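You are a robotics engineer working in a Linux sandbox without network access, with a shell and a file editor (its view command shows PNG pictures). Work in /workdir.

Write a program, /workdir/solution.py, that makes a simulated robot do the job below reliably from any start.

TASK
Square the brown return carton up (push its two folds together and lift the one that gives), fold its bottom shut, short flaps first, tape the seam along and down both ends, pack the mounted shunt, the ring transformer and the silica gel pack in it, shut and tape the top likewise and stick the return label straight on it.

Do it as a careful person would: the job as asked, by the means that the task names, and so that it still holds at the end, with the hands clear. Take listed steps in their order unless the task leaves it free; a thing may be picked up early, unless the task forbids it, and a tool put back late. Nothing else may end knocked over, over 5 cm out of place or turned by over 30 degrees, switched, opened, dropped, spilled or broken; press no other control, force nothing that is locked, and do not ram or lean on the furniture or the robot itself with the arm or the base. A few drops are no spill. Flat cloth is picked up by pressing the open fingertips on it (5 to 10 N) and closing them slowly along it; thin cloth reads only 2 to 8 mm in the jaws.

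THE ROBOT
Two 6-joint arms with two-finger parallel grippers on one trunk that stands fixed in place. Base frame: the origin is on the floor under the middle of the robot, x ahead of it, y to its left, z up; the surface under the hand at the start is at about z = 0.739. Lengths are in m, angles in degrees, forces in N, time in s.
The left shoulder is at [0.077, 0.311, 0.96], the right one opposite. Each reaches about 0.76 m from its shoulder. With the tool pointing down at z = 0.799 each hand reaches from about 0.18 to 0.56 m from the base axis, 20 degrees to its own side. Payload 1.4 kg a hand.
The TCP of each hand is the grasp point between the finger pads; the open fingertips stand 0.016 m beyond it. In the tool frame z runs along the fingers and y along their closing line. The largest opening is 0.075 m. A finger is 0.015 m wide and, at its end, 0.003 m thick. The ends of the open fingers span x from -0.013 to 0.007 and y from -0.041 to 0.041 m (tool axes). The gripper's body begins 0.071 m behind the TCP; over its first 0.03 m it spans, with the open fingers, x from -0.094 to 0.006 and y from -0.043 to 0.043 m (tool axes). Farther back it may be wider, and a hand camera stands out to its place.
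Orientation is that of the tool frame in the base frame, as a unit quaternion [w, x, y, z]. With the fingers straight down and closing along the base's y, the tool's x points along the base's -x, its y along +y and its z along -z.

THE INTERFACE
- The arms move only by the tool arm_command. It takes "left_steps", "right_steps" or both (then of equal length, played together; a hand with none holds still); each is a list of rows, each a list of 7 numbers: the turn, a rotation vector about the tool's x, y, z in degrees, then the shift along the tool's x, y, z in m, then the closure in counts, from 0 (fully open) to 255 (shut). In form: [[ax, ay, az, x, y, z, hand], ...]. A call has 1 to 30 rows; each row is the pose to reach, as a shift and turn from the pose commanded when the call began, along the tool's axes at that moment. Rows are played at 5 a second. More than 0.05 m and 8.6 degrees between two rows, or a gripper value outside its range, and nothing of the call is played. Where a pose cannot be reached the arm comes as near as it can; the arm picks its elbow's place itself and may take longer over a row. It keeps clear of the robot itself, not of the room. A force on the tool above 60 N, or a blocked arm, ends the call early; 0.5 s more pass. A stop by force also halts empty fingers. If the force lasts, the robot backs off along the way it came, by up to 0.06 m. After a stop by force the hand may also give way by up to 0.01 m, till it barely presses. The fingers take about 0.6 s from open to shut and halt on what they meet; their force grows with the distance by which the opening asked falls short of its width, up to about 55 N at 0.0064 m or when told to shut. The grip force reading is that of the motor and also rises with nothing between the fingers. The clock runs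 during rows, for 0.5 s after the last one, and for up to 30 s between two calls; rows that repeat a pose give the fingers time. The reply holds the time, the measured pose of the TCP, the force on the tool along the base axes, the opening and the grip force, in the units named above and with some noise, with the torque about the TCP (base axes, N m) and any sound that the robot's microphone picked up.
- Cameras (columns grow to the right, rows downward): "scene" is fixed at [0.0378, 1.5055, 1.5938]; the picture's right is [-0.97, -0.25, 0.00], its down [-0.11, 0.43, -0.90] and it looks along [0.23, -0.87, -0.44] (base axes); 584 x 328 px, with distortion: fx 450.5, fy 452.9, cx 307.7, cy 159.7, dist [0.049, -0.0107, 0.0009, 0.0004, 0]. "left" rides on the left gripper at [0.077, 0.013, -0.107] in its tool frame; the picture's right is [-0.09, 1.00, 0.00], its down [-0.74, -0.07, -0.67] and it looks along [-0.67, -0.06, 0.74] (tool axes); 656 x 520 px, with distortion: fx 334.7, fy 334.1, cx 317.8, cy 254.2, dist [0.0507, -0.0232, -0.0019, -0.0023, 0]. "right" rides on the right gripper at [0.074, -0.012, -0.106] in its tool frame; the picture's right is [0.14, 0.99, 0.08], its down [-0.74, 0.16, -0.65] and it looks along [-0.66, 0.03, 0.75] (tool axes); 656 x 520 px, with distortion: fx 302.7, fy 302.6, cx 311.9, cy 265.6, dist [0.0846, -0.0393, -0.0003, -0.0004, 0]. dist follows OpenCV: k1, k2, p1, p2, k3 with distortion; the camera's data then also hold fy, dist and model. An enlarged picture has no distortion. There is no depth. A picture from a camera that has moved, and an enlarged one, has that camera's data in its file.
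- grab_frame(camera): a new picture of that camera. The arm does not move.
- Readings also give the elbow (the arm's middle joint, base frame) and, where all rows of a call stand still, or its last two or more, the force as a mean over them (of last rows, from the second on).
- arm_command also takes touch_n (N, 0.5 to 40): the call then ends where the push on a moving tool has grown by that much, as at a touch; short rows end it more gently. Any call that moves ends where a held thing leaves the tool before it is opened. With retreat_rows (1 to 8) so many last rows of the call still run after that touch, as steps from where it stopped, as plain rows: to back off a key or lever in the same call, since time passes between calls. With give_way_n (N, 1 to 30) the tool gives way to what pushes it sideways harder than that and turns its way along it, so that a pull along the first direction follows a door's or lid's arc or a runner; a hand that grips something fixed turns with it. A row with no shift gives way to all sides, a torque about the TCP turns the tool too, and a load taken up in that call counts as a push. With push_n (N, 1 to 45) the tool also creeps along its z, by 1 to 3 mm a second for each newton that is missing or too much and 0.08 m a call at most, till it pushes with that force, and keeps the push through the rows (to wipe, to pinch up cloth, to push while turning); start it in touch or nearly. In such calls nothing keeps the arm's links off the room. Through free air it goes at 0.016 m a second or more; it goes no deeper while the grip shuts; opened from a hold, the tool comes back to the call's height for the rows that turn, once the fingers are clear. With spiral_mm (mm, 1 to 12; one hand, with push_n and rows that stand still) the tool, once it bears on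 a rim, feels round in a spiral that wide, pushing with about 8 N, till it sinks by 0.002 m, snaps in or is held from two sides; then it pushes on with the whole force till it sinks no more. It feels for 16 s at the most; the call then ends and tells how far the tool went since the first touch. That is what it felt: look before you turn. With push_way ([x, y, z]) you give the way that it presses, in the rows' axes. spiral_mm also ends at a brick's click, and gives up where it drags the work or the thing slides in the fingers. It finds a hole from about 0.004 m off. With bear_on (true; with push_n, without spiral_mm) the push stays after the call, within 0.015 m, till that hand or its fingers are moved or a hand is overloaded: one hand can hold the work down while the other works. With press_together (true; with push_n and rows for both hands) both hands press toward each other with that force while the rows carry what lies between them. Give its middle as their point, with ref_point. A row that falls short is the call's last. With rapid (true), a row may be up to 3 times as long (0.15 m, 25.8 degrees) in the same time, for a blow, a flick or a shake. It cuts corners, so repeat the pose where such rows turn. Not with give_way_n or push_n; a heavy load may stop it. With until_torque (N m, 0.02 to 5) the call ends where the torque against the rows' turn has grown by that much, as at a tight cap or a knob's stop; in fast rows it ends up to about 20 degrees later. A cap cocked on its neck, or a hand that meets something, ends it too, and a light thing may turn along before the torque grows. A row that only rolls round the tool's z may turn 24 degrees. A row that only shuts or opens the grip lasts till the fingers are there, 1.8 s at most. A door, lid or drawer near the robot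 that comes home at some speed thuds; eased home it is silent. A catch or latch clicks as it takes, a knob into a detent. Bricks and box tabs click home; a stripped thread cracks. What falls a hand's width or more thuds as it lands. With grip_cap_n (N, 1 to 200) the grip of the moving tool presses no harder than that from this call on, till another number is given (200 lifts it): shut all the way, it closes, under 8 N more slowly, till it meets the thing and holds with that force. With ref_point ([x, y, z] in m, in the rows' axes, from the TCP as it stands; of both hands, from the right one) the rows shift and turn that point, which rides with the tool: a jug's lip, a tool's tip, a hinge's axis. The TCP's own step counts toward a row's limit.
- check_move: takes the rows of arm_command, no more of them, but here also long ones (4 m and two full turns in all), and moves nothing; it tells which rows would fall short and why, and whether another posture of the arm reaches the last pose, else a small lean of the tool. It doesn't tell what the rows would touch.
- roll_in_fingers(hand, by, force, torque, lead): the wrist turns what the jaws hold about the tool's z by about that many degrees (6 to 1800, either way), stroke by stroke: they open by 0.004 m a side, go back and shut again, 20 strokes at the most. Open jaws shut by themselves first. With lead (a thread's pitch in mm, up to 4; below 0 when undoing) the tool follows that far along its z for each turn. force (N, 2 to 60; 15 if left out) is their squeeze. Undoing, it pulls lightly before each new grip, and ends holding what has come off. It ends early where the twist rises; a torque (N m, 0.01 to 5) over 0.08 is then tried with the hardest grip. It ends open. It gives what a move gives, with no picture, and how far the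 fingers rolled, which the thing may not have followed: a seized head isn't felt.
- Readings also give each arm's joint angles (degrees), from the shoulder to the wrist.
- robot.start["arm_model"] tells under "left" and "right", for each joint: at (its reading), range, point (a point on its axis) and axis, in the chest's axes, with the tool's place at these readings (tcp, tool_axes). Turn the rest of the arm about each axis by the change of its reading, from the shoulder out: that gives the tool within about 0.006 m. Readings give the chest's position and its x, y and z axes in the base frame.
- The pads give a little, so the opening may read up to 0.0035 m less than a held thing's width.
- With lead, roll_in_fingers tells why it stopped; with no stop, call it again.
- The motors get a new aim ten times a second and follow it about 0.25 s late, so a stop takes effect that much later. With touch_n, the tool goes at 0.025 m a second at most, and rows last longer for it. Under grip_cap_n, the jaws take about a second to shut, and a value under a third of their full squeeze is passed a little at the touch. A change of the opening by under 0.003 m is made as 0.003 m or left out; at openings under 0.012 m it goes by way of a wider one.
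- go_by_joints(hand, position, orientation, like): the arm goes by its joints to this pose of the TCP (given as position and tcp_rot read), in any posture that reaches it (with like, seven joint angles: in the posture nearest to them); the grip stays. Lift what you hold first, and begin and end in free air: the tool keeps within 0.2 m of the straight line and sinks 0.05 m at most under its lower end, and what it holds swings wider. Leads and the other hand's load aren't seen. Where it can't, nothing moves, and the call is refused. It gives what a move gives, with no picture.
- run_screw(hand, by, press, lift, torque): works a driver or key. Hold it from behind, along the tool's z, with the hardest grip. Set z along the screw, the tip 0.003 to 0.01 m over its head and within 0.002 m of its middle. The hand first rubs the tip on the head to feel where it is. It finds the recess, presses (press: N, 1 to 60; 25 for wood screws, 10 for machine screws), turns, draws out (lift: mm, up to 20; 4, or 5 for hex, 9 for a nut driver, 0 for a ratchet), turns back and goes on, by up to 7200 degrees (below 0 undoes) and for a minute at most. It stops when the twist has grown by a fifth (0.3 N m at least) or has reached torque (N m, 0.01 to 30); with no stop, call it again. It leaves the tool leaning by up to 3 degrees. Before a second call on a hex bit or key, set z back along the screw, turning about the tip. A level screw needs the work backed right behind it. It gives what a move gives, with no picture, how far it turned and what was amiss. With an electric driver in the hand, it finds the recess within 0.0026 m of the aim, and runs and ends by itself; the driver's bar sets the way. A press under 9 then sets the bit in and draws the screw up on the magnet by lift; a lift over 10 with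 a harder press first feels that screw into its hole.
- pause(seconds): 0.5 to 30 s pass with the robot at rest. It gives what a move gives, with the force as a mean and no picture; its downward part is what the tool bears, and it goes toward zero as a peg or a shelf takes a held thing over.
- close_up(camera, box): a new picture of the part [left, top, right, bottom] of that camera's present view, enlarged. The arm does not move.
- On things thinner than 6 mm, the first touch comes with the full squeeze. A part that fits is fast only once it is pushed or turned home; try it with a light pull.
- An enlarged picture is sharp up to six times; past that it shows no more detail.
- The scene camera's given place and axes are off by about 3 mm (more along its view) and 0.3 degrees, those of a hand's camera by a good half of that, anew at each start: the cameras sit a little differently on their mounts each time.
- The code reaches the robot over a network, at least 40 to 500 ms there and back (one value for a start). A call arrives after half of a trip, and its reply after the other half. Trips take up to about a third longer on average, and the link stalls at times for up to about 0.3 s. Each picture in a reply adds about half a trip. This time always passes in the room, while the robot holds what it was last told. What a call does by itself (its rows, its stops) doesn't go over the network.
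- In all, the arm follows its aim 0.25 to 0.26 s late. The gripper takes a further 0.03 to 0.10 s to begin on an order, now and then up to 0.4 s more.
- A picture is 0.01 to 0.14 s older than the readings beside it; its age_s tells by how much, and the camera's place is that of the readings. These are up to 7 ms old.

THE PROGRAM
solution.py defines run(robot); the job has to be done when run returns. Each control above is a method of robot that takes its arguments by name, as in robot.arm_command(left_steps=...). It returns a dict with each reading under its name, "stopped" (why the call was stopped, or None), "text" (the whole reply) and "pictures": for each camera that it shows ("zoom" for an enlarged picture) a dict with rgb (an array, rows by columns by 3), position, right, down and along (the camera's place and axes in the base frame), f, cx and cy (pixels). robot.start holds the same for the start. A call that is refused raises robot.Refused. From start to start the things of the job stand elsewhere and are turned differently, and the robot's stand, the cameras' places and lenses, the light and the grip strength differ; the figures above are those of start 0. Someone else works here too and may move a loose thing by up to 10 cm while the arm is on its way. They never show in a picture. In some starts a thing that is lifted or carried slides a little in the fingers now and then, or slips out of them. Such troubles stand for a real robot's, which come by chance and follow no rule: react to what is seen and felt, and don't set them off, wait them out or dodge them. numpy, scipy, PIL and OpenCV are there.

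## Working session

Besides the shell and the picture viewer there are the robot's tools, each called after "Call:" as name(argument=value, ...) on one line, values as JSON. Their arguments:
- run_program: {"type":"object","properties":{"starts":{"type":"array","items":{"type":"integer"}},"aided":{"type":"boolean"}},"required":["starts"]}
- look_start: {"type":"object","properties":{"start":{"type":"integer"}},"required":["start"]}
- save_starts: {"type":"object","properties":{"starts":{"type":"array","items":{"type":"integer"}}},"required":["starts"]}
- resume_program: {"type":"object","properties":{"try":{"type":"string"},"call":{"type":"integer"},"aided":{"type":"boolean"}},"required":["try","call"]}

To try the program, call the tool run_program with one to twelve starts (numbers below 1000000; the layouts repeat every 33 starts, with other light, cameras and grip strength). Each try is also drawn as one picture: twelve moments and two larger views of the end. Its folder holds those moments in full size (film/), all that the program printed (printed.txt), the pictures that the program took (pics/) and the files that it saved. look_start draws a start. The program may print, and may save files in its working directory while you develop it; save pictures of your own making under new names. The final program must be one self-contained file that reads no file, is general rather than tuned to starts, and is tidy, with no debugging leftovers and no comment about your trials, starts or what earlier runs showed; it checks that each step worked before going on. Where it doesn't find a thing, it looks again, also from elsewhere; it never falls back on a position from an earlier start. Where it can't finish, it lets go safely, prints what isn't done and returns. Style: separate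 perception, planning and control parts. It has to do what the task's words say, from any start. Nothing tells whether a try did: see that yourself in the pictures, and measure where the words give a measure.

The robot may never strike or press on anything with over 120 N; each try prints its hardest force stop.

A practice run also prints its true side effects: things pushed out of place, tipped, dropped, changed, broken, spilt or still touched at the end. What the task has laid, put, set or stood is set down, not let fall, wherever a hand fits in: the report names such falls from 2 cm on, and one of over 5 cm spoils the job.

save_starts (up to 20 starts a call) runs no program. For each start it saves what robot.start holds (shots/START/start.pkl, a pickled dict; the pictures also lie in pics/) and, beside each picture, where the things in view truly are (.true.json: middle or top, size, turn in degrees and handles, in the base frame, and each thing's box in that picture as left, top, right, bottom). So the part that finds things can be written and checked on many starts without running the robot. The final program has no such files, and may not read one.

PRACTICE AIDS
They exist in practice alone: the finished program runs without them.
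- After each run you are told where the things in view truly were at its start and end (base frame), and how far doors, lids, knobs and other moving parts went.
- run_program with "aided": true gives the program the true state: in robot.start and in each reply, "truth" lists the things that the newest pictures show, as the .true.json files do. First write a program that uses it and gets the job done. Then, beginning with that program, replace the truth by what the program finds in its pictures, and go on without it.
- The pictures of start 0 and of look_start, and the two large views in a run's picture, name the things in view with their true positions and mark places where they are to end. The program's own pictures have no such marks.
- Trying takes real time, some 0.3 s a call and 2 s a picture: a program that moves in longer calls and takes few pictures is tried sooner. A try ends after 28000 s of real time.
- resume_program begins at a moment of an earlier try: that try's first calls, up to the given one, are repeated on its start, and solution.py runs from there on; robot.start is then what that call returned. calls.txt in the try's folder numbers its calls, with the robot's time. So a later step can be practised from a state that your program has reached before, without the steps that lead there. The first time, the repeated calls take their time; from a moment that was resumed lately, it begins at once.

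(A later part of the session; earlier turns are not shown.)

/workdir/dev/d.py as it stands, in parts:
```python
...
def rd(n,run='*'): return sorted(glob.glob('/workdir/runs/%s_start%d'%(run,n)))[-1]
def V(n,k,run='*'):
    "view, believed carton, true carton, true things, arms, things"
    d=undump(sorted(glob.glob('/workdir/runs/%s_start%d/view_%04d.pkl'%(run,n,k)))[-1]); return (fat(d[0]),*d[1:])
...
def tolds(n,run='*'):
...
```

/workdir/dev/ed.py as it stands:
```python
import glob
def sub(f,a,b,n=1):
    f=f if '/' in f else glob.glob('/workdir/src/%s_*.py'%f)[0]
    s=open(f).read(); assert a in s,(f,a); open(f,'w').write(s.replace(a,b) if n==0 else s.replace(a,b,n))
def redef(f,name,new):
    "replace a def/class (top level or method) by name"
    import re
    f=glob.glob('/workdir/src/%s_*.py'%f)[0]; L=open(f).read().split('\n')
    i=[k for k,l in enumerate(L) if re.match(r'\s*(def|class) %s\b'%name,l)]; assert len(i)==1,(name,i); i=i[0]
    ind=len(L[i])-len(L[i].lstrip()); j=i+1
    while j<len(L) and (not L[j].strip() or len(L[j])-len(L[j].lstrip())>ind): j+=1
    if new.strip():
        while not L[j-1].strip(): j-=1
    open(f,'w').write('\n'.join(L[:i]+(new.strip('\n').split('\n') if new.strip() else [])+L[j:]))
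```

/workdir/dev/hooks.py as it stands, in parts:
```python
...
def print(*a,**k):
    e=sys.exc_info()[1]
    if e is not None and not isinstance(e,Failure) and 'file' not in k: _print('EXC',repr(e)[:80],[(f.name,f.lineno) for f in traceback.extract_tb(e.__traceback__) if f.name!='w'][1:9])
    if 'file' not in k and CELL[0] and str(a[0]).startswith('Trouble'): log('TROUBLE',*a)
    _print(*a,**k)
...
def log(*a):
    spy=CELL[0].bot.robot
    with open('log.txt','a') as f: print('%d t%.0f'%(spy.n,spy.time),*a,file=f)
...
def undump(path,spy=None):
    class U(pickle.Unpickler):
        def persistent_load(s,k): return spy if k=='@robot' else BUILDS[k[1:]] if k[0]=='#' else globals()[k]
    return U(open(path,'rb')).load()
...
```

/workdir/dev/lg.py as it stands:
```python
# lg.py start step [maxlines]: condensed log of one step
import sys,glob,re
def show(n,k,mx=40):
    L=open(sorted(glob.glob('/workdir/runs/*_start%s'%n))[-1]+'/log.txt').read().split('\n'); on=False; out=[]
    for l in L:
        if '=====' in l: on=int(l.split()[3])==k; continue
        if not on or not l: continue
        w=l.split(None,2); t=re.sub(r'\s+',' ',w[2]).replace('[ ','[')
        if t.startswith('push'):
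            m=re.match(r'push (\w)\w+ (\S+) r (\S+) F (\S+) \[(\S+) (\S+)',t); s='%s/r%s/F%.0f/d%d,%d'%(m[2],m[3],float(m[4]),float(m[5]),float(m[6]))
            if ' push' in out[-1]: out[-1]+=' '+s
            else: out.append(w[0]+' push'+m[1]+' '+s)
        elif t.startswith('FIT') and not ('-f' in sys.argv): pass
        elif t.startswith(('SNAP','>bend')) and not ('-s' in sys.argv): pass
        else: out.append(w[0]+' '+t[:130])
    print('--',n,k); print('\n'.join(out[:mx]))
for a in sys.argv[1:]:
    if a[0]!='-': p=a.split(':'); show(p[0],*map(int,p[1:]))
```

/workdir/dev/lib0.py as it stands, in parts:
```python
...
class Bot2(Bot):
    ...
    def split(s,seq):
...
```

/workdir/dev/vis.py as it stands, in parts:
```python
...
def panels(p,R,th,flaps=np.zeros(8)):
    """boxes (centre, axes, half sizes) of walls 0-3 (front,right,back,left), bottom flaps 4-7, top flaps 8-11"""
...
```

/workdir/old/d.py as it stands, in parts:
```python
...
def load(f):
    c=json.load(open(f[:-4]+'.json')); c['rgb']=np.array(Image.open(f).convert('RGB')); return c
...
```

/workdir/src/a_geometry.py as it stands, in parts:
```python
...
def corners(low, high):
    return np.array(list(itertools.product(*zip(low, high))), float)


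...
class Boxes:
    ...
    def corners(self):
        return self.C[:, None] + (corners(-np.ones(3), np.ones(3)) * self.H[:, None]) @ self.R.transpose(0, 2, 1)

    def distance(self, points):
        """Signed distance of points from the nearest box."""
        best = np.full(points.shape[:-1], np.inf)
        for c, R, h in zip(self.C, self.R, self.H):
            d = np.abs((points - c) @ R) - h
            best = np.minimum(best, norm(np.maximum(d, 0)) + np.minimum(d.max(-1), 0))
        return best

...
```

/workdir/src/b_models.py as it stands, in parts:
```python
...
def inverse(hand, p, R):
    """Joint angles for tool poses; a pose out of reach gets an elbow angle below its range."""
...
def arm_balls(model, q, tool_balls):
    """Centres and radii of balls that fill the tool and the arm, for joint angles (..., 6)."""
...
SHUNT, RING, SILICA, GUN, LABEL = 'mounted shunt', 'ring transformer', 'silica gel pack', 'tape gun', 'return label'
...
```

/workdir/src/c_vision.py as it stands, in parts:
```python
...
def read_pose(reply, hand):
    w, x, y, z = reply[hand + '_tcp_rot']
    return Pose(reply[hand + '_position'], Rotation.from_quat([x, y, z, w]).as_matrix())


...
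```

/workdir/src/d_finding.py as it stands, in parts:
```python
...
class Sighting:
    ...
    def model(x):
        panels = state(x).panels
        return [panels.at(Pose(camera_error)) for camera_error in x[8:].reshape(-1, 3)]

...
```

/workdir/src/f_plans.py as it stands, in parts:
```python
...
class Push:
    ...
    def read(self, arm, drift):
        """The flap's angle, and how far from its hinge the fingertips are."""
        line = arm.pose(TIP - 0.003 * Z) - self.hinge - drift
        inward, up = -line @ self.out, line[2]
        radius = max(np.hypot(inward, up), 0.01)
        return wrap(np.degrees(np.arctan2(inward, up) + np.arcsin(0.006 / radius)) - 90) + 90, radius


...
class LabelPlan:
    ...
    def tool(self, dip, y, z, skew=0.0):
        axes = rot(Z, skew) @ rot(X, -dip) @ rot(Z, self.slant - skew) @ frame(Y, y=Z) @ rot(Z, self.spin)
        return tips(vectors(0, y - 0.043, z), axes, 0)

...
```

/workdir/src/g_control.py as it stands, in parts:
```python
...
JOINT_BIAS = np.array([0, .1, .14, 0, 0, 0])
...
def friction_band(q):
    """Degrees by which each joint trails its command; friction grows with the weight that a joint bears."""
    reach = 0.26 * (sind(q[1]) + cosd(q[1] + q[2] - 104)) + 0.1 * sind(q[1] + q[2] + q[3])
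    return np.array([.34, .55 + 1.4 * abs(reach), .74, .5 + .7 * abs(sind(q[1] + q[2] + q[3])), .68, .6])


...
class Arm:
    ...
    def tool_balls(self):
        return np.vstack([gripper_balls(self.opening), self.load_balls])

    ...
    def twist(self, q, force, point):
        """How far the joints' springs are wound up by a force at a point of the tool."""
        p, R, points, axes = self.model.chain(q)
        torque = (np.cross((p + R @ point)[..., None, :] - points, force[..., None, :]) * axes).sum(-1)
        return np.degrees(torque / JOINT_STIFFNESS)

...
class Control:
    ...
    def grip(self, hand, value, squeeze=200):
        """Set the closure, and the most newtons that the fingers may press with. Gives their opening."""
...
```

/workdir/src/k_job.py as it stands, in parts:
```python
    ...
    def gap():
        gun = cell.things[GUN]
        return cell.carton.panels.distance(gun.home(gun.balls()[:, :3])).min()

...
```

```bash
cd /workdir && cat dev/hooks.py | cut -c1-220 | head -150; cat dev/e1.py; ps aux | grep dry | head -3
```

```text
# ---- dev hooks
import pickle, io, os, time, traceback, sys
np.set_printoptions(precision=3,suppress=True,linewidth=190)
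DRY=__name__=='sol'; CELL=[None]; RESUME={}; STOP_AFTER=99; LIMIT=1e9; SNAP=set(); TRIES=None; KEEP=[]
_print=print
def print(*a,**k):
    e=sys.exc_info()[1]
    if e is not None and not isinstance(e,Failure) and 'file' not in k: _print('EXC',repr(e)[:80],[(f.name,f.lineno) for f in traceback.extract_tb(e.__traceback__) if f.name!='w'][1:9])
    if 'file' not in k and CELL[0] and str(a[0]).startswith('Trouble'): log('TROUBLE',*a)
    _print(*a,**k)
class TimeLimit(BaseException): pass
def log(*a):
    spy=CELL[0].bot.robot
    with open('log.txt','a') as f: print('%d t%.0f'%(spy.n,spy.time),*a,file=f)
class Spy:
    def __init__(s,robot):
        s.r=robot; s.start=robot.start; s.Refused=robot.Refused; s.truth={}; s.fresh={}; s.n=0; s.log=[]; s.time=0; s.said={}; s.note(robot.start)
        s.scene=robot.start.get('pictures',{}).get('scene')
    def note(s,o):
        if o.get('truth') is not None and o.get('pictures'):
            s.fresh={t['name'].replace('brown return carton ',''):dict(t,n=s.n) for t in o['truth']}; s.truth.update(s.fresh)
        s.time=o.get('time',s.time)
        if not s.n: return o
        for k in o:
            if k not in('text','pictures','truth','stopped') and not k.startswith(('left_','right_','chest','time','arm_model','taken')) and 'allow a turn' not in k and 'of its own' not in k and 'stopped in row' not in k
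        if o.get('stopped'): log('STOP',o['stopped'][:150])
        return o
    def __getattr__(s,k):
        f=getattr(s.r,k)
        def g(**kw):
            if s.time>LIMIT: raise TimeLimit()
            s.n+=1; o=s.note(f(**kw)); s.log.append((s.n,k,[x.name for x in traceback.extract_stack() if x.name not in('g','w','run','attempt')][-7:],kw,{a:b for a,b in o.items() if a not in('pictures','truth')})); retur
        return g
class _P(pickle.Pickler):
    def persistent_id(s,o):
        if isinstance(o,Spy): return '@robot'
        if isinstance(o,Build): return '#'+[k for k,b in BUILDS.items() if b is o][0]
        if isinstance(o,type) and globals().get(o.__name__) is o and o.__module__==Spy.__module__: return o.__name__
def dump(o,name):
    with open(name,'wb') as f: _P(f).dump(o)
def undump(path,spy=None):
    class U(pickle.Unpickler):
        def persistent_load(s,k): return spy if k=='@robot' else BUILDS[k[1:]] if k[0]=='#' else globals()[k]
    return U(open(path,'rb')).load()
def checkpoint(cell,k):
    spy=cell.bot.robot; cell.bot.pause(0.5); dump((cell,k,spy.truth,spy.n,spy.scene),'%d.ckpt'%k)
    pickle.dump(spy.log,open('log.pkl','wb'))
    with open('ckpts.txt','a') as f: print(k,spy.n,spy.time,*cell.bot['left'].q,*cell.bot['right'].q,file=f)
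PANEL_NAMES=['brown return carton','right wall','back wall','left wall']+[w+' '+e+' flap' for e in('bottom','top') for w in('front','right','back','left')]
TRUE_NAME={GUN:'red tape gun'}
def true_carton(cell,since=0):
    spy=cell.bot.robot; F={k:t for k,t in spy.truth.items() if t['n']>=since}
    ks=[i for i,k in enumerate(PANEL_NAMES) if k in F]
    if len(ks)<3: return None
    op=[F[k]['now'] if k!='back wall' else 180-F[k]['now'] for k in PANEL_NAMES[1:4] if k in F]; op=op[0] if op else spy.truth['left wall']['now']
    fl=np.array([spy.truth.get(k,{}).get('now',0.) for k in PANEL_NAMES[4:]]); A=carton_panels(op,fl).C[ks]; B=np.array([F[PANEL_NAMES[i]]['centre'] for i in ks])
    R=Rotation.align_vectors(B-B.mean(0),A-A.mean(0))[0].as_matrix()
    return Carton(getattr(cell,'gauge',Pose())*Pose(B.mean(0)-R@A.mean(0),R),op,fl)
def true_thing(cell,name,since=0):
    T=cell.bot.robot.truth.get(TRUE_NAME.get(name,name))
    if not T or T['n']<since: return None
    P=getattr(cell,'gauge',Pose())*Pose(T['centre'],rot(Z,T['yaw']))
    return P*Pose(-.008*Y) if name==RING else P
def cs(c): return '%s yaw %.0f up %s op %.0f fl %s'%(c.middle.round(3),heading(c.pose.R[:,0]),c.upper_end,c.opening,c.flaps.round().astype(int))
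def cerr(c,t): return 'no truth' if t is None else 'ERR %s r %s op %.1f fl %s'%(((c.middle-t.middle)*1e3).round().astype(int),turn_vector(c.pose.R@t.pose.R.T).round(1),c.opening-t.opening,(c.flaps-t.flaps).round().astype
def terr(cell,name,pose,since):
    t=true_thing(cell,name,since); return 'no truth' if t is None else 'ERR %s %.1f'%(((pose.p-t.p)*1e3).round()[:2],wrap(heading(pose.R[:,0])-heading(t.R[:,0]),180 if name in(SHUNT,SILICA) else 360))
def slim(v): return dict(camera=v.camera,jpg=cv2.imencode('.png',v.rgb)[1],f=v.f,c=v.c,dist=v.dist,pose=v.pose,free=cv2.imencode('.png',v.free)[1],grey=v.grey,tint=v.tint,joints=v.joints)
def fat(d):
    v=View(d['camera'],dict(rgb=cv2.imdecode(d['jpg'],1),f=d['f'][0],fy=d['f'][1],cx=d['c'][0],cy=d['c'][1],dist=d['dist']),d['pose'],d['joints']); v.free=cv2.imdecode(d['free'],0); v.balance(d['grey'],d['tint']); return
def snap(tag,at=None,r=.25,cam='scene'):
    cell=CELL[0]; spy=cell.bot.robot
    if DRY: return
    if cam=='scene':
        c=spy.scene; v=View('scene',c,camera_pose(c)); p=cell.carton.middle+.03*Z if at is None else at; H,W=c['rgb'].shape[:2]
        u,w=v.project(p); k=min(W/2-1,(H/2-1)/.7,c['f']/v.depth(p)*r); u=np.clip(u,k,W-1-k); w=np.clip(w,k*.7,H-1-k*.7)
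        o=spy.close_up(camera='scene',box=[int(a) for a in(u-k,w-k*.7,u+k,w+k*.7)])['pictures']['zoom']
    else: o=spy.grab_frame(camera=cam)['pictures'][cam]
    cv2.imwrite('snap_%04d_%s.jpg'%(spy.n,tag),o['rgb'][...,::-1]); t=true_carton(cell,spy.n); log('SNAP',tag,cs(t) if t else '')
def spy_on(owner,name,after=None,before=None):
    f=owner[name] if isinstance(owner,dict) else getattr(owner,name)
    def w(*a,**k):
        n=CELL[0].bot.robot.n+1
        if before: before(*a,**k)
        try: r=f(*a,**k)
        except Failure as e: log('FAIL',name,e); raise
        if after: after(r,n,*a,**k)
        if name in SNAP: snap(name)
        return r
    if isinstance(owner,dict): owner[name]=w
    else: setattr(owner,name,w)
def install():
    G=globals()
    def looked(v,n,bot,cam,box=None):
        v.n=n
        if not DRY: dump((slim(v),CELL[0].carton,true_carton(CELL[0],n),{k:true_thing(CELL[0],k,n) for k in BUILDS},{h:(bot[h].pose,bot[h].opening) for h in HANDS},CELL[0].things),'view_%04d.pkl'%n)
    spy_on(Control,'look',looked)
    def gauge(r,n,cell,*a):
        cell.gauge=Pose(); t=true_carton(cell)
        if t: cell.gauge=cell.carton.pose*t.pose.inverse()
        log('CAL',len(cell.bot.calibration.sightings),cerr(cell.carton,t))
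    if not DRY: spy_on(Workcell,'calibrate',gauge)
    spy_on(Workcell,'lay_out',lambda r,n,c,d,h,l:log('DESK',d.p,heading(d.R[:,0]),h,'leaflet',l.p))
    spy_on(G,'find_flat_carton',lambda r,n,*a:log('FLAT',r and cerr(Carton(r),true_carton(CELL[0]))))
    spy_on(G,'fit_carton',lambda r,n,views,*a,**k:log('FIT',[v.n for v in views],'%.2f/%d'%(r[1].share,r[1].count),cerr(r[0],true_carton(CELL[0],views[0].n))))
    spy_on(Workcell,'see_carton',lambda r,n,c,*a,**k:log('CARTON',cs(c.carton)))
    def sighted(tag,name,s,views): log(tag,name,[v.n for v in views[-2:]],s and '%s %.0f m %.2f v %.2f s %.2f %s'%(s.pose.p[:2],heading(s.pose.R[:,0]),s.match,s.visible,s.scale,terr(CELL[0],name,s.pose,0)))
    spy_on(G,'find_thing',lambda r,n,name,views,*a:name==FLAT or sighted('FIND',{PACKED_SHUNT:SHUNT,STUCK_LABEL:LABEL}.get(name,name),r,views))
    spy_on(G,'confirm_thing',lambda r,n,t,v:sighted('GLANCE',t.name,r,[v]))
    spy_on(G,'taped_share',lambda r,n,*a:log('TAPED',r))
    spy_on(Control,'grip',lambda r,n,b,h,v,*a:v==SHUT and r>.001 and log('GRIP',h,r))
    spy_on(G,'best_of',lambda r,n,p,what:log('PLAN',what,r[0].margins[0].round(),[x for x in r[1:] if isinstance(x,str)]))
    spy_on(G,'best_pair',lambda r,n,o,*a:log('PAIR',traceback.extract_stack()[-3].name,*[o[h].margins[r[h]].round() for h in HANDS],'gap %.0f'%(1e3*o['right'].gap)))
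    spy_on(G,'plan_parking',lambda r,n,c,t,*a:log('PARK',t.name,r[1].p[:2],round(heading(r[1].R[:,0]))))
    def descent(r,n,c,h,pose,w):
        f=carton_floor(c); t=[t for t in c.things.values() if t.grip is not None][0]; P=pose*t.grip.inverse(); b=t.balls(); ce,ra=arm_balls(c.bot[h].model,c.bot[h].model.joints(r),gripper_balls(w))
        log('PACK',f.local(P.p)*1e3,'z',pose.R[:,2]@f.R,'tilt %.0f beside %.0f'%(np.degrees(np.arccos(min(1,P.R[2,2]))),1e3*min(1,(c.contents().distance(P(b[:,:3]))-b[:,3]).min())),'gaps',(1e3*(carton_walls(c).distance(c
    spy_on(G,'plan_descent',descent)
    spy_on(G,'plan_flat_place',lambda r,n,c:log('FLATPLACE',c.carton.pose.p[:2],round(heading(c.carton.pose.R[:,0])),r.pose.p[:2],round(heading(r.pose.R[:,0]))))
    if not DRY: spy_on(Push,'read',lambda r,n,p,arm,d:log(' push',arm.hand,'%.0f r %.0f F %.1f'%(r[0],r[1]*1e3,norm(arm.force)),np.round(np.multiply(d,1e3))))
    def rolled(r,n,t,*a,**k): arm=t.bot['right']; log(' roll',a[:3],(t.seam.local(arm.pose(arm.point))*1e3).round(),(arm.exerted()@t.seam.R).round(1))
    if not DRY: spy_on(Taping,'roll',rolled)
    def went(r,n,b,h,*a,**k):
        if any(f.name=='height_at' for f in traceback.extract_stack()): log(' pin',(CELL[0].carton.pose.local(b[h].pose(TIP))*1e3).round(1))
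    spy_on(Control,'go',went); spy_on(G,'pull',lambda r,n,c,t,h:log(' pulled',r,'hook',h))
    for name in 'pick put pull drag_carton open_walls lead_by_flaps tip_over bend hold_shut steady set_down let_go press_label pinch approach'.split():
        spy_on(G,name,before=None if name in('pinch','approach') else lambda *a,name=name,**k:log('>'+name,*[x.name if isinstance(x,Thing) else x for x in a if isinstance(x,(str,Thing))]))
    for name in('up_the_wall','along_the_seam','down_the_wall','cut'): spy_on(Taping,name)
def run(robot):
    spy=Spy(robot); first=0; t0=time.time(); cell=None; loose=False
    if robot.start['time']>1:
        q=np.concatenate([inverse(h,read_pose(robot.start,h).p,read_pose(robot.start,h).R) for h in HANDS]); import glob
        c=[(norm(np.array(l.split()[3:],float)-q)+abs(float(l.split()[2])-robot.start['time'])/50,f[:-9]+l.split()[0]+'.ckpt') for f in sorted(glob.glob('/workdir/runs/*/ckpts.txt')) for l in open(f)]
        if RESUME: c=[(9,RESUME['ckpt'])]
        cell,first,truth,spy.n,spy.scene=undump(min(c)[1],spy); spy.truth={**truth,**spy.truth}; cell.bot._take(robot.start); print('RESUME',min(c)); loose=min(c)[0]>.5
    CELL[0]=cell=cell or Workcell(spy); install(); extra(cell)
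    try:
        if loose:
            for h,a in cell.bot.arms.items(): a.halt(read_pose(robot.start,h)); a.grip=closure(a.opening)
            RESUME.get('fix',lambda c:0)(cell); look_anew(cell)
        for k in range(first,min(len(STEPS),STOP_AFTER+1)):
            log('=====',k,STEPS[k][0])
            if not attempt(cell,*STEPS[k]):
                print('FAILED',k,STEPS[k][0]); attempt(cell,'let go',let_go)
                if k not in(6,7,8,12): break
            checkpoint(cell,k+1)
        else: print('DONE')
    except (Exception,TimeLimit) as e:



LIMIT=4200; STOP_AFTER=int(os.environ.get('STOP',99))
SNAP={'down_the_wall'}
def extra(cell):
    def held(tag):
        def f(r,n,*a,**k):
            for t in cell.things.values():
                if t.grip is not None and not DRY:
                    v=cell.bot.look(t.hand); P=true_thing(cell,t.name,v.n); E=cell.bot[t.hand].pose*t.grip.inverse()
                    log('HELD',tag,t.name,P and (E.local(P.p)*1e3).round())
        return f
    spy_on(globals(),'hold_shut',lambda *a:cell.bot.look('left')); spy_on(Taping,'cut',held('cut'))
agent    18738  0.0  0.0   3528  2404 ?        S    21:05   0:00 xargs -n1 -P2 sh -c python3 dev/dry.py $0 2>&1 | grep -v "^real" | sed "s/Trouble while trying to //; s/robot t //" | uniq | tr "\n" " " | cut -c1-330
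agent    18971  0.0  0.1   5260  4144 ?        S    21:12   0:00 sh -c python3 dev/dry.py $0 2>&1 | grep -v "^real" | sed "s/Trouble while trying to //; s/robot t //" | uniq | tr "\n" " " | cut -c1-330 22
```

```bash
cd /workdir && cat > /tmp/t1.py <<'E'
exec(open('/workdir/dev/d.py').read())
n=136
v,c,tc,tt,arms,th=V(n,463)
cell=undump(rd(n)+'/7.ckpt')[0]
T=tolds(n)
arm=cell.bot['left']; arm.opening=.057; load(arm,th[RING])
for call in (460,461):
    told,o,rows=T[call]
    r=rows['left']
    q=np.array([inverse('left',r[k].p,r[k].R) for k in range(len(r.p))])
    P=arm.model.tool(q)
    cen,rad=arm_balls(arm.model,q,arm.tool_balls())
    G=(c.panels.distance(cen)-rad); gap=G.min(1)
    for k in range(len(q)): print(call,k,np.round(r.p[k],3),np.round(P.p[k],3),round(gap[k]*1e3),G[k].argmin(),len(arm.tool_balls()),q[k].round())
    pr=read_pose(o,'left'); qq=inverse('left',pr.p,pr.R); print('read',o['left_position'],arm.model.tool(qq).p,(qq-q[-1]).round(1))
print(tt[RING].p,(arms['left'][0]*th[RING].grip.inverse()).p, c.panels.corners()[...,2].max())
E
python3 /tmp/t1.py
```

```text
460 0 [0.461 0.375 0.796] [0.449 0.377 0.793] 161 53 54 [-25.  52.  80.  58.  67.  64.]
460 1 [0.467 0.378 0.811] [0.456 0.38  0.807] 165 53 54 [-25.  51.  78.  59.  67.  64.]
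460 2 [0.467 0.378 0.821] [0.456 0.38  0.817] 165 53 54 [-25.  50.  78.  61.  67.  64.]
460 3 [0.467 0.378 0.831] [0.455 0.38  0.828] 165 53 54 [-25.  49.  77.  62.  67.  64.]
460 4 [0.466 0.378 0.841] [0.455 0.38  0.838] 165 53 54 [-25.  48.  77.  64.  66.  64.]
460 5 [0.466 0.378 0.851] [0.455 0.38  0.848] 165 53 54 [-25.  47.  76.  66.  66.  64.]
460 6 [0.466 0.378 0.861] [0.454 0.38  0.858] 165 53 54 [-25.  46.  75.  67.  66.  64.]
460 7 [0.466 0.378 0.861] [0.454 0.38  0.858] 165 53 54 [-25.  46.  75.  67.  66.  64.]
read [0.4598, 0.3832, 0.8254] [0.448 0.385 0.823] [-0.   3.4  1.5 -3.5  3.   0.1]
461 0 [0.489 0.368 0.856] [0.477 0.371 0.851] 160 46 54 [-22.  46.  75.  62.  69.  66.]
461 1 [0.508 0.349 0.874] [0.496 0.353 0.868] 147 46 54 [-19.  44.  74.  60.  69.  68.]
461 2 [0.525 0.329 0.893] [0.514 0.334 0.886] 138 46 54 [-15.  42.  73.  58.  70.  70.]
461 3 [0.541 0.306 0.914] [0.53  0.312 0.906] 133 53 54 [-12.  40.  72.  56.  70.  72.]
461 4 [0.554 0.282 0.937] [0.545 0.289 0.927] 122 53 54 [-9. 37. 72. 53. 70. 74.]
461 5 [0.565 0.256 0.962] [0.556 0.264 0.95 ] 109 53 54 [-6. 35. 71. 51. 70. 76.]
461 6 [0.573 0.229 0.988] [0.565 0.238 0.975] 97 53 54 [-3. 33. 70. 49. 70. 78.]
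461 7 [0.561 0.195 0.992] [0.555 0.204 0.979] 65 53 54 [ 0. 32. 72. 49. 68. 79.]
461 8 [0.554 0.165 1.002] [0.549 0.175 0.989] 47 53 54 [ 4. 31. 72. 48. 67. 80.]
461 9 [0.545 0.136 1.012] [0.54  0.146 0.999] 40 53 54 [ 7. 29. 73. 48. 67. 81.]
461 10 [0.533 0.107 1.023] [0.53  0.118 1.01 ] 48 47 54 [10. 28. 73. 47. 66. 83.]
461 11 [0.516 0.078 1.027] [0.513 0.089 1.014] 52 47 54 [13. 27. 74. 47. 65. 84.]
461 12 [0.492 0.056 1.024] [0.49  0.068 1.011] 56 53 54 [16. 27. 75. 50. 63. 84.]
461 13 [0.472 0.035 1.023] [0.47  0.046 1.01 ] 59 53 54 [19. 26. 77. 50. 62. 85.]
461 14 [0.451 0.014 1.022] [0.45  0.026 1.01 ] 62 53 54 [22. 25. 78. 51. 61. 85.]
461 15 [ 0.429 -0.004  1.021] [0.428 0.008 1.01 ] 67 50 54 [25. 25. 79. 51. 60. 86.]
461 16 [ 0.416 -0.014  1.021] [ 0.416 -0.002  1.01 ] 66 53 54 [26. 24. 80. 51. 59. 86.]
461 17 [ 0.409 -0.019  1.02 ] [ 0.409 -0.007  1.009] 61 53 54 [27. 24. 80. 52. 59. 87.]
461 18 [ 0.407 -0.022  1.018] [ 0.407 -0.01   1.007] 58 53 54 [28. 24. 80. 51. 58. 86.]
461 19 [ 0.407 -0.022  1.018] [ 0.407 -0.01   1.007] 58 53 54 [28. 24. 80. 51. 58. 86.]
read [0.4179, -0.0041, 0.9723] [0.416 0.009 0.963] [-0.7  3.5  0.6  1.3  7.  -1.2]
[0.42  0.003 0.944] [0.422 0.001 0.935] 0.9320106249027509
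```

```bash
cd /workdir && cat > /tmp/t2.py <<'E'
exec(open('/workdir/dev/d.py').read())
for d in sorted(glob.glob('/workdir/runs/07[16]_start*')):
    n=int(d.split('start')[1]); run=d.split('/')[-1][:3]
    try: cell=undump(d+'/1.ckpt')[0]
    except Exception as e: continue
    L=pickle.load(open(d+'/log.pkl','rb')); T=tolds(n,run); out=[]
    for i,(k,f,st,kw,o) in enumerate(L):
        if 'pick' in st and 'grip' in st and f=='arm_command':
            h='left' if 'left_steps' in kw else 'right'
            if kw[h+'_steps'][0][6]!=255: continue
            w=o[h+'_grip_width']; name=GUN if h=='right' else SHUNT if w<.043 else RING if kw.get('grip_cap_n')==30 else SILICA
            if w<.01 or 'pick' not in L[i+1][2]: continue
            arm=cell.bot[h]; e=[]
            for j in (i+1,i+2):
                if L[j][1]!='arm_command' or h+'_steps' not in L[j][3] or L[j][4]['stopped']: continue
                told,oo,rows=T[L[j][0]]; qt=inverse(h,told[h].p,told[h].R); pr=read_pose(oo,h); q=inverse(h,pr.p,pr.R)
                q0=inverse(h,rows[h][-5].p,rows[h][-5].R)
                mid=np.array([.09,0,.0]) if name==GUN else np.zeros(3)
                per=arm.twist(q,Z*1.,mid); band=friction_band(q); sg=np.clip((qt-q0)/.5,-1,1)
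                wound=qt-q+JOINT_BIAS-sg*band
                e.append((per/band)@(wound/band)/((per/band)@(per/band)))
            if name!=GUN: out.append('%s %s'%(name[:4],np.round(e,1)))
    print(run,n,'; '.join(out))
E
python3 /tmp/t2.py; cat /tmp/all_out.txt
```

```text
071 132 ring [1.8 3. ]
071 139 moun [2.5 3.5]; ring [2.  2.8]; sili [1.3]
071 142 moun [3.5 3.8]; ring [5.7 7.5]; ring [3.7 7.6]; sili [2.4 0.5]
071 144 moun [2.3]; ring [1.8 3. ]; sili [1.  2.3]; sili [1.]
071 145 moun [1.4 2.6]; ring [4.8 4.7]; ring [2.5 3.5]; sili [1.4 1.4]; sili [ 0.7 -0. ]
071 146 moun [2.8 0.8]; moun [2.6 3.6]; ring [3.7 4.7]; sili [1.1 1. ]
071 147 sili [1.4 1.6]
071 148 sili [1.4 1.9]; moun [4.9 3.7]; moun [1.9]; ring [2.2 2.4]; sili [1.2 0.9]
071 149 moun [3.1 4.3]; moun [2.3 2.6]; ring [2.8 5.9]; ring [2.7 3.8]; sili [1.3 2. ]
071 150 moun [1.8]; ring [2.  3.9]; sili [1.3 1.2]
071 151 moun [3.3 3. ]; moun [2.1 3.4]; ring [5.5 7.4]; sili [0.5 0.7]
071 152 moun [2.7 2.3]; ring [3.4 3.5]; sili [1.1 2. ]
076 136 moun [2.3 2.7]; ring [6.3 9.7]; ring [6.  8.4]; sili [1.  0.2]
076 138 moun [2.1 2.4]; ring [2.3 2.3]; ring [1.5 2.9]; sili [1.2 0.9]
076 147 moun [3.5]; ring [2.9 4.6]; sili [2.6 0.9]
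076 154 moun [2.4 2.5]; ring [2.  2.2]; sili [0.3 0.6]
076 155 moun [1.4 3.3]; ring [0.8 3.1]; sili [0.4 0.1]; sili [0.6 0.6]
076 157 moun [2.3 3.7]; ring [2.  2.6]; sili [1.5 2.8]
076 159 ring [2.1 1.5]; sili [1.2 1.8]; moun [3.5 3.3]; moun [3.7 2.3]; moun [3.6 4. ]; ring [0.4 1.7]; ring [0.8 2.3]; sili [0.9 1. ]
076 161 moun [2.8 1.7]; ring [5.7 7.4]; sili [-0.1  0.1]
076 162 moun [2.9 3.1]; ring [1.8 1.6]; sili [1.3 1.2]; sili [2.  0.9]
076 163 moun [6.4 0.7]; moun [3.1 2.1]; ring [1.7 2.3]; sili [2.3 3.4]; sili [2.9 2.7]
076 164 ring [2.3 1.8]; moun [3.1]; ring [2.2 1.9]; sili [0.7]; sili [0.7 1.6]
076 90 moun [2.7 2.9]; ring [1.3 2.7]; sili [1.8 3.4]
```

```bash
cd /workdir && sed -i "s/if name!=GUN: out.append/if name==GUN: out.append/" /tmp/t2.py && python3 /tmp/t2.py | sed 's/tape //g'; python3 dev/lg.py 162:4:70 -f | cut -c1-170
```

```text
071 132 
071 139 [3.8 2.1]; [3.5 3.5]; [3.7 5. ]; []; [-1.3 -1.5]
071 142 [-1.2 -2.2]; [3.2 5.3]; [4.  9.5]; [4.2 9.3]; [4.1 9.7]; [3.9 9.6]; [ 4.3 11. ]; [4.4 9.7]; [4.4 4.7]
071 144 [3.1 3.2]; [3.4 3.2]; [4. 6.]; [3.3 3.5]
071 145 []; [-1.7 -1.3]; [ 0.1 -2.1]; [3.9 7.9]; [4.5 7.3]; [3.9 2.5]; [-1.7 -1.2]
071 146 [3.4 3.3]; [3.8 9.7]; [4.5 9.6]; [3.8 6.9]; [3.2 3.7]
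071 147 [-1.4 -1.8]
071 148 [-2.  -2.4]; [4.4 5. ]; [3.8 9.3]; [4.2 5.7]
071 149 [-0.9 -1.6]; [4.1 3.6]; [3.4 5.2]; [-0.6 -0.9]
071 150 [-1.5 -1.9]; [-0.8 -1.8]; [3.6 3.9]; [3.6 5.7]; [3.9 6.1]; [4.3 4.2]; [-1.6 -1.2]
071 151 [-2.3  1. ]; [ 1.7 -5.5]; [3.7 2.7]; [4.  5.6]; [-1.4 -1.6]
071 152 [-2.6 -2.2]; [3.6 3. ]; [3.5 2.8]
076 136 [-1.6 -1.7]; [3.8 4. ]; [4. 8.]; [4.  2.6]; [-1.3 -2.6]
076 138 [-1.6 -1.7]; [-0.2 -2.1]; [3.5 6.5]; [4.  6.7]; [4.4 2.7]; []; [-1.1 -2. ]
076 147 [-1.5 -1.8]; [-0.6 -0.2]; [4.1 2.6]; [4.  5.5]; [3.7 4.1]; [-1.3 -2.3]
076 154 [-1.6 -1.2]; [3.3 5.2]; [3.5 5.3]; [-1.6 -0.9]
076 155 [-2.6 -2.1]; [-1.8 -1.6]; [3.9 4. ]; [4.  4.1]; [3.9 2.2]; [-1.7 -2.4]
076 157 [-0.7 -3.3]; [3.6 4.6]; [3.6 5.1]; [-1.3 -1.8]
076 159 [-1.1 -1.8]; [3.9 6.6]; [4.4 5.8]; [-1.6 -1.8]
076 161 [-1.4 -1.6]; [-1.2 -1.3]; [3.3 7.2]; [3.6 7.4]; [3.8 2.4]; [-1.8]; [-1.5 -2.1]
076 162 [-1.7 -1.8]; [3.5 3.2]; [3.7 3.3]; [3.7 3.8]; [-1.4 -1.9]
076 163 [-2.1 -1.6]; [-1.8 -1.7]; [3.7 6.9]; [3.5 5.8]; [-0.7 -1. ]
076 164 [-0.9 -1.5]; [-0.8 -1.3]; [3.4 8.5]; [3.8 9.1]; [3.4 3.2]; [-1.4 -1.7]
076 90 [-1.2 -1.5]; [3.  6.5]; [3.8 6.2]; [3.6 6.6]; [2.9 2.9]; [-2.  -2.3]
-- 162 4
321 >pick tape gun
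324 GLANCE tape gun [324] [0.336 -0.342] -77 m 0.86 v 0.84 s 1.00 ERR [0. -3.] -0.0
328 GRIP right 0.0218
331 >hold_shut
331 PLAN hold the flaps down [29. 115. inf] []
335 FIT [335] 0.88/203 ERR [2 0 0] r [0. 0.1 -0.4] op -0.2 fl [0 0 0 0 -1 0 -2 0]
343 roll (-0.143, -0.057, 0) [-143. -0. -53.] [0.1 0.3 1.1]
344 roll (-0.125, -0.057, 0) [-123. 2. -56.] [4.8 -1.5 -0.9]
345 roll (-0.125, -0.057, 0) [-122. 2. -55.] [4.5 -1.5 -0. ]
346 roll (-0.125, -0.057, 0) [-121. 2. -55.] [5.9 -1.4 0.1]
347 roll (-0.125, -0.057, 0) [-119. 2. -56.] [7.1 -2.2 1.4]
350 roll (-0.125, -0.014, 0) [-117. -2. -10.] [8.2 -2.5 -1.5]
351 roll (-0.126, -0.014, 0) [-129. -4. -8.] [0.1 0.4 0.6]
352 roll (-0.132, 0.018, 0) [-129. 2. 18.] [0. -0.6 -0.8]
353 roll (-0.1, 0.016, 0) [-101. -2. 17.] [-0.1 0.1 -0.6]
354 roll (-0.1, 0.011, 0) [-102. -3. 15.] [-0.1 0.7 -5.6]
355 roll (-0.1, 0.011, 0) [-103. -2. 14.] [0. 1.4 -8.3]
356 roll (-0.1, 0.011, 0) [-103. -2. 13.] [0. 1.6 -9.4]
357 roll (-0.04, 0.011, 0) [-61. -3. 13.] [0.9 -0.3 -9.3]
357 PAIR plan_steady [22. 104. 8.] [24. 37. inf] gap 15
363 roll (0.06, 0.011, 20) [60. 2. 13.] [1. 0.3 -8. ]
364 roll (0.096, 0.011, 20) [95. 3. 13.] [0.1 -1.3 -10. ]
364 >steady
371 roll (0.096, 0.012, 20) [95. -2. 16.] [1.5 4. 3.3]
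372 roll (0.11, 0.022, 48) [112. 0. 21.] [-0.4 -0.4 0. ]
373 roll (0.136, 0.018, 48) [136. 3. 12.] [1.3 1.4 2.2]
374 roll (0.132, -0.016, 48) [135. -0. -16.] [-4.5 -5.8 -4. ]
375 roll (0.125, -0.016, 48) [123. 1. -14.] [-5.1 -0.2 -0.5]
376 roll (0.125, -0.016, 48) [123. 1. -14.] [-6.2 -0.2 -1.1]
377 roll (0.125, -0.016, 48) [122. 1. -14.] [-7.2 0.4 -0.6]
379 roll (0.125, -0.057, 48) [121. -1. -54.] [-5.5 3.3 1.8]
381 roll (0.125, -0.057, 41) [122. -2. -52.] [-9.1 -0.4 -1.5]
382 roll (0.125, -0.057, 36) [122. -3. -51.] [-9.5 -1.2 -2.1]
383 roll (0.125, -0.057, 31) [123. -7. -47.] [-9.6 -1.5 -2.9]
384 roll (0.125, -0.057, 26) [124. -12. -43.] [-9.4 -0.9 -2.7]
385 roll (0.125, -0.057, 21) [125. -17. -39.] [-9.1 -0.4 -2.4]
386 roll (0.125, -0.057, 36) [135. -7. -58.] [-0.5 1.2 0.5]
387 roll (0.15, -0.05, 40) [151. 4. -59.] [0.6 0.4 2.3]
388 HELD cut tape gun [4. -3. -6.]
390 PARK tape gun [0.339 -0.342] -76
390 >put tape gun
392 >set_down tape gun
400 FIT [398, 400] 0.60/395 ERR [0 0 0] r [0.1 0. -0.8] op 1.0 fl [36 -4 25 -13 -1 0 -2 0]
400 FIT [398, 400] 0.56/429 ERR [0 -1 0] r [0.1 0. -0.7] op 0.7 fl [31 -4 27 -14 -1 0 -2 0]
400 FIT [398, 400] 0.80/485 ERR [0 0 0] r [0.1 0. -0.7] op 1.2 fl [-2 -8 -3 -2 -1 0 -2 0]
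400 FIT [398, 400] 0.80/484 ERR [0 0 0] r [0.1 0. -0.7] op 1.2 fl [-3 -8 -3 -2 -1 0 -2 0]
400 CARTON [0.462 -0.049 0.868] yaw -31 up 0 op 89 fl [51 85 50 95 0 0 0 0]
400 TAPED None
403 TAPED None
405 TAPED None
405 TAPED 0.16666666666666666
409 TAPED 0.16666666666666666
411 TAPED 0.16666666666666666
411 TROUBLE Trouble while trying to tape the bottom: the tape does not cover the seam.
411 >let_go
416 FIT [414, 416] 0.83/459 ERR [2 2 0] r [0. 0.1 -0. ] op 0.5 fl [2 -16 -1 0 -1 0 -2 0]
416 FIT [414, 416] 0.84/456 ERR [2 2 0] r [0. 0.1 -0.1] op 0.6 fl [2 4 -1 0 -1 0 -2 0]
416 CARTON [0.464 -0.047 0.868] yaw -30 up 0 op 89 fl [55 97 53 97 0 0 0 0]
416 >pick tape gun
419 GLANCE tape gun [419] [0.338 -0.358] -77 m 0.94 v 0.70 s 1.00 ERR [1. -2.] 0.6
423 GRIP right 0.0218
426 >hold_shut
426 PLAN hold the flaps down [29. 115. inf] []
429 FIT [429] 0.87/200 ERR [3 1 0] r [0. 0.1 0. ] op -0.1 fl [0 0 0 0 -1 0 -2 0]
437 roll (-0.143, -0.057, 0) [-141. 1. -60.] [0.1 0.7 2.3]
438 roll (-0.125, -0.057, 0) [-123. 0. -57.] [4.8 -0.7 -0.7]
439 roll (-0.125, -0.057, 0) [-122. -0. -57.] [4.8 0.6 -0.5]
440 roll (-0.125, -0.057, 0) [-120. 1. -57.] [6.1 -0.9 -0.4]
441 roll (-0.125, -0.057, 0) [-119. 1. -57.] [7.1 -1.1 0.8]
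442 NOTE heard rip
```

```bash
cd /workdir && sed -n '/^def hold_shut/,$p' src/j_carton.py
```

```text
def hold_shut(cell, force=15.0):
    bot = cell.bot
    opening = np.clip(WIDTH + 0.03 - 2 * FLAP * sind(cell.carton.upper_flaps()[::2].min()), 0.06, FULL_OPENING)
    bot['left'].carry(point=TIP)
    way = plan_hold(cell, opening, force)
    approach(cell, 'left', way[0], opening)
    bot.settle('left')
    for pose, share in ((way[1], 0.3), (way[2], 0.7), (way[2], 1)):
        bot.go('left', Step(pose, force=-share * force * Z), pace=0.006)
    if bot['left'].pose.p[2] > way[2].p[2] + 0.015:
        raise Failure('the flaps do not go down')
    cell.carton, cell.doubts = cell.carton.folded(range(4), 90), [cell.carton]


class Taping:
    """Guides the gun's roller in the seam's frame, while the left hand holds against its push."""

    def __init__(self, cell, gun):
        self.cell, self.bot, self.gun = cell, cell.bot, gun
        self.seam, self.offset, self.force = seam_of(cell.carton), np.zeros(3), 0.0

    def roller(self):
        return self.seam.local(self.bot['right'].pose(self.bot['right'].point))

    def roll(self, x, z, tilt, way=np.zeros(3), tries=3):
        """Go to a place, pressing one way; with more than one try, correct what is left across that way."""
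        left, free = self.bot['left'], way == 0
        force = self.force * self.seam.R @ way
        for _ in range(tries):
            ways = {'right': [Step(self.seam * (gun_at(x, z, tilt) + self.offset * free) * self.gun.grip, force=force)]}
            if norm((left.force + force)[:2]) > 0.1:
                ways['left'] = [Step(left.goal, force=left.force * Z - force * [1, 1, 0])]
            self.bot.move(ways, pace=0.005)
            error = ([x, 0, z] - self.roller()) * free
            if norm(error) < 0.004 or tries == 1:
                break
            self.offset = np.clip(self.offset + 0.7 * error, -0.02, 0.02)
        check_hold(self.cell, self.gun)

    def press(self, x, z, tilt, way):
        """Press harder and harder till the tape is heard to come off the roll."""
        for self.force in (5.0, 6.5, 8.0):
            self.roll(x, z, tilt, way, 1)
            if 'rip' in self.bot.sounds:
                break
        self.force += 1

    def round_edge(self, *places):
        """The roller eases off and goes round an edge in the air."""
        self.roll(*places[0], tries=1)
        self.offset = np.zeros(3)
        for place in places[1:]:
            self.roll(*place, tries=3 if place is places[-1] else 1)
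        self.bot.sounds = ''

    def up_the_wall(self):
        """Where the roller meets the wall also shows how far the carton slid as its flaps were pressed down."""
        self.cell.travel('right', self.seam * gun_at(-.165, -.05, 0) * self.gun.grip)
        self.roll(-.143, -TAPE_DOWN, 0)
        self.bot.sounds, self.force = '', 5.0
        self.roll(-.125, -TAPE_DOWN, 0, X, 1)
        slid = Pose(np.clip(self.roller()[0] + 0.122, -0.025, 0.015) * self.seam.R[:, 0])
        self.seam, self.cell.carton = slid * self.seam, self.cell.carton.moved(slid)
        self.press(-.125, -TAPE_DOWN, 0, X)
        self.roll(-.125, -.014, 0, X)
        self.round_edge((-.126, -.014, 0), (-.132, .018, 0), (-.1, .016, 0))
        self.press(-.1, .011, 0, -Z)
        self.roll(-.04, .011, 0, -Z, 1)

    def along_the_seam(self):
        """The height at which the roller bears also shows how far the gun has slid in the fingers."""
        self.roll(.06, .011, 20, -Z)
        self.roll(.096, .011, 20, -Z)
        self.seam += np.clip(self.roller()[2] - 0.0125, -0.015, 0.015) * Z

    def down_the_wall(self):
        self.round_edge((.096, .012, 20), (.11, .022, FAR_TILT), (.136, .018, FAR_TILT), (.132, -.016, FAR_TILT))
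        self.press(.125, -.016, FAR_TILT, -X)
        self.roll(.125, -TAPE_DOWN, FAR_TILT, -X)

    def cut(self):
        self.bot.sounds = ''
        for tilt in (41, 36, 31, 26, 21):
            self.roll(.125, -TAPE_DOWN, tilt, -X, 1)
            if 'snap' in self.bot.sounds:
                break
        self.roll(.125, -TAPE_DOWN, 36, tries=1)
        self.roll(.15, -.05, 40, tries=1)


def lift_off(cell, hand, shift):
    cell.bot.go(hand, Step(cell.bot[hand].goal, force=0 * Z), cell.bot[hand].goal + shift)


def steady(cell, pose, force=13.0):
    """The left fingertip holds the carton down."""
    cell.travel('left', pose + 0.04 * Z)
    cell.bot.go('left', pose + 0.005 * Z)
    cell.bot.settle('left')
    cell.bot.go('left', Step(pose, force=-3 * Z), Step(pose, force=-force * Z))


def is_taped(cell):
    """Tell whether the flaps are shut and no bare stretch shows along the seam or down its ends."""
    views = cell.see_carton()
    seam, along = seam_of(cell.carton), np.linspace(-1, 1, 12)
    stretches = [('right', vectors(0.1 * along, 0, 0.001), Z)]
    stretches += [(hand, vectors(s * (LENGTH / 2 + CARD), 0, 0.012 * along - 0.024), [s, 0, 0.6]) for hand, s in SIDE.items()]
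    for hand, points, way in stretches:
        share = taped_share(views, cell.carton, seam(points), seam.R[:, 1])
        for _ in range(2):
            if share is None or share < 0.7:
                views.append(cell.watch(hand, seam(points[-1]), 0.27, seam.R @ way))
                share = taped_share(views, cell.carton, seam(points), seam.R[:, 1])
        if share is not None and share < 0.7:
            return False
    return cell.carton.upper_flaps().min() > 75


def tape_seam(cell):
    bot, gun = cell.bot, cell.things[GUN]
    grips = Grips(gun)
    fetch(cell, gun, grips, taping_scores(grips))
    cell.rest('right')
    hold_shut(cell)
    taping = Taping(cell, gun)
    taping.up_the_wall()
    steadying = plan_steady(cell, taping.seam, gun.grip, 13.0)
    lift_off(cell, 'left', taping.seam.R @ [0.04, 0, 0.04])
    bot.grip('left', SHUT)
    cell.rest('left')
    taping.along_the_seam()
    steady(cell, steadying)
    taping.down_the_wall()
    taping.cut()
    lift_off(cell, 'left', 0.04 * Z)
    cell.rest('left')
    put(cell, gun, plan_putting(cell, gun))
    if not is_taped(cell):
        raise Failure('the tape does not cover the seam')
```

```bash
cd /workdir && cat > /tmp/t3.py <<'E'
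import glob,pickle,re
for d in sorted(glob.glob('/workdir/runs/0[67][168]_start*')):
    try: L=pickle.load(open(d+'/log.pkl','rb'))
    except Exception: continue
    if d.split('/')[-1][:3] not in('068','071','076'): continue
    out=[];cur='';last=None
    for k,f,st,kw,o in L:
        ph=[s for s in st if s in('up_the_wall','along_the_seam','down_the_wall','cut')]
        if 'roll' not in st: continue
        ph=ph[0] if ph else last
        if ph=='up_the_wall' and last not in(None,'up_the_wall'): out.append(cur); cur=''
        if ph!=last: cur+='|'
        last=ph; h=str(o.get('heard',''))
        c='p' if 'press' in st else '_' if 'round_edge' in st else '.'
        if 'rip' in h: c={'p':'P','_':'=','.':'R'}[c]
        if 'snap' in h: c='S'
        cur+=c
    print(d.split('/')[-1].replace('start',''),'   '.join(out+[cur]))
E
python3 /tmp/t3.py; cat /tmp/all_out.txt
```

```text
068_67 |.pppRR___PR|R.R.|_____ppp..|.S..   |.pppRR___PR|RRR.|_____pPR.|.S..   |.PR.___PR|RR.R.|____PRS|S..
068_69 |.pppRR.___PR|R.R|_=__PR.|S..   |.PR.___PR|RR.R.|____PS..|S..
068_70 |.pppRR___PR|R.R.|_____PR.|S..   |.PR.___PR|RR.R.|_____PR|S..
068_71 |...PR___PR|R.R.|____ppp...|.S..   |...pppRR__=pppR|RR.R.|____ppPR..|.S..   |...PR.___pPR|RR.R.|____PS.|S..
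068_72 
068_74 |...PRR___PR|RRR|_____PR.|S..   |...PR.___PR|RR.S..|_____ppp...|.......   |...PR.=__PR|RR.RS.|_____ppp.R.|.S..   |..PR_____PR|RR.R|_____PRS|.S..
068_75 |...pppR___PR|R.R|_____PR|S..   |.SRR___PR|RRR.|____PS|S..
068_77 |...pppRR___PR|R..R|=____PR.|S..   |..PR.___PR|RR.R|______PS..|S..
068_87 |.pppR.R___PR|R.RR|_____PR.|S..   |...PR_____PR|RR.R.|_____PS..|S..
068_90 |.pppR.=_=pppR|RR.R.R|____PR.|S..   |.PSR___PR|RRR.|_____PS|S..
068_92 |..pppRR___PR|R.RR|____PR..|S..   |..PR___PR|R..R|____PS|S..
068_94 |...pppRR___PR|RR.R|_____pPR..|.S..   |.SR.___PR|RR.R|______PS..|S..
071_132 
071_139 |..pppR._____PR|R.R.|____PR.|S..   |...RpR___PR|RRR.|_____PS..|S..
071_142 |...pppRR___PR|R..R|_____PR|S..   |....pppR____PR|R.R.|____PR|S..   |...RpS___PR|R.RR|____PS.|S..
071_144 |...pppRR___PR|R.R|_____PR.|S..   |.RpS.__=pppR|R..RR|____PS|S..
071_145 |..pppR.R___PR|R.R.|____PR.|S..   |..RpS__=_pppR|RR.R|=___PS.|S..
071_146 |..pppRR___PR|R.R.|_____PR.|S..   |.RpS.___PR|R.R.|____PS|S..   |..RpS___PR|R.R.|____PS|.S..
071_147 
071_148 |..pppRR___PR|R.R.|____PR|S..   |...RpR___PR|RR.R|____PS|S..
071_149 |...RpR___PR|RRR.|_____PR.|S..   |.SpR.___PR|RRR.|_____PR.|S..
071_150 |...pppRR___PR|R.R.|____PR|S..   |..pppRR___PR|R..R|____PR|S..   |...RpR____PR|R.R.|____PS.|S..
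071_151 |..pppRR___PR|RR.R|_=___PR.|S..   |.RpS.___PR|RRR.|_____PRS|S..
071_152 |..pppR.___PR|R.RR|_____PR.|S..   |..RpSR___PR|R..R|_____PS.|S..
076_136 |...pppRR___PR|RR.R|_____PR..|S..   |.RpS.___PR|RR.R|_____PS|S..
076_138 |..pppRR.___PR|R.RR|_____PR|S..   |..RpS___PR|RR.R|____PR|S..
076_147 |..pppRR.___PR|R.R|______PR|S..   |.RpSR___PR|RR.R|____PRS|S..
076_154 |..pppRR___PR|R.RR|____PR.|S..   |..RpS.___PR|R.R.|____PS.|S..
076_155 |..pppRR__=pppR|RR.R.|=____PR.|S..   |...RpR___PR|RRR.|____PS|S..
076_157 |..pppRR.___PR|R.R|____PR.|S..   |..SpR.___PR|R.R.|____PS.|S..
076_159 |..pppR.R___PR|R.RR|_____PR.|S..   |..RpS___PR|RRR|_____PR|S..
076_161 |....pppRR___PR|R.R.|____PR.|S..   |..RpS___PR|R.R.|____PS.|S..
076_162 |....ppp...___ppp.|....|____ppp..|.......   |...pppRR___PR|RR.R|_____PR.|S..   |...SpR___PR|RRR|____PS|S..
076_163 |..pppRR___PR|R.R.|_____PR.|S..   |...SpR___PR|RRR.|____PRS|S..
076_164 |..pppRR.___PR|RRR|____PR.|S..   |.RpS___PR|RRR.|____PS.|S..
076_90 |..pppRR__=pppR|R..R.|=____PR.|S..   |...RpR___PR|RRR.|_____PS.|S..
0:1591 1:1493 2:1506 3:1533 4:1527 6:1585 7:1493 8:1591 9:1636 10:1492 11:1533 12:1520 13:1551 14:1598 15:1506 16:1546 17:1499 18:1484 19:1582 20:1615 21:1521 22:1506 23:1602 24:1547 25:1511 26:1595 27:1642 28:1587 29:1589 30:1460 31:1629 32:1563 
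5 square the carton up: the tape gun cannot be set down within reach. square the carton up: the tape gun cannot be set down within reach. FAILED 1 square the carton up 44 
```

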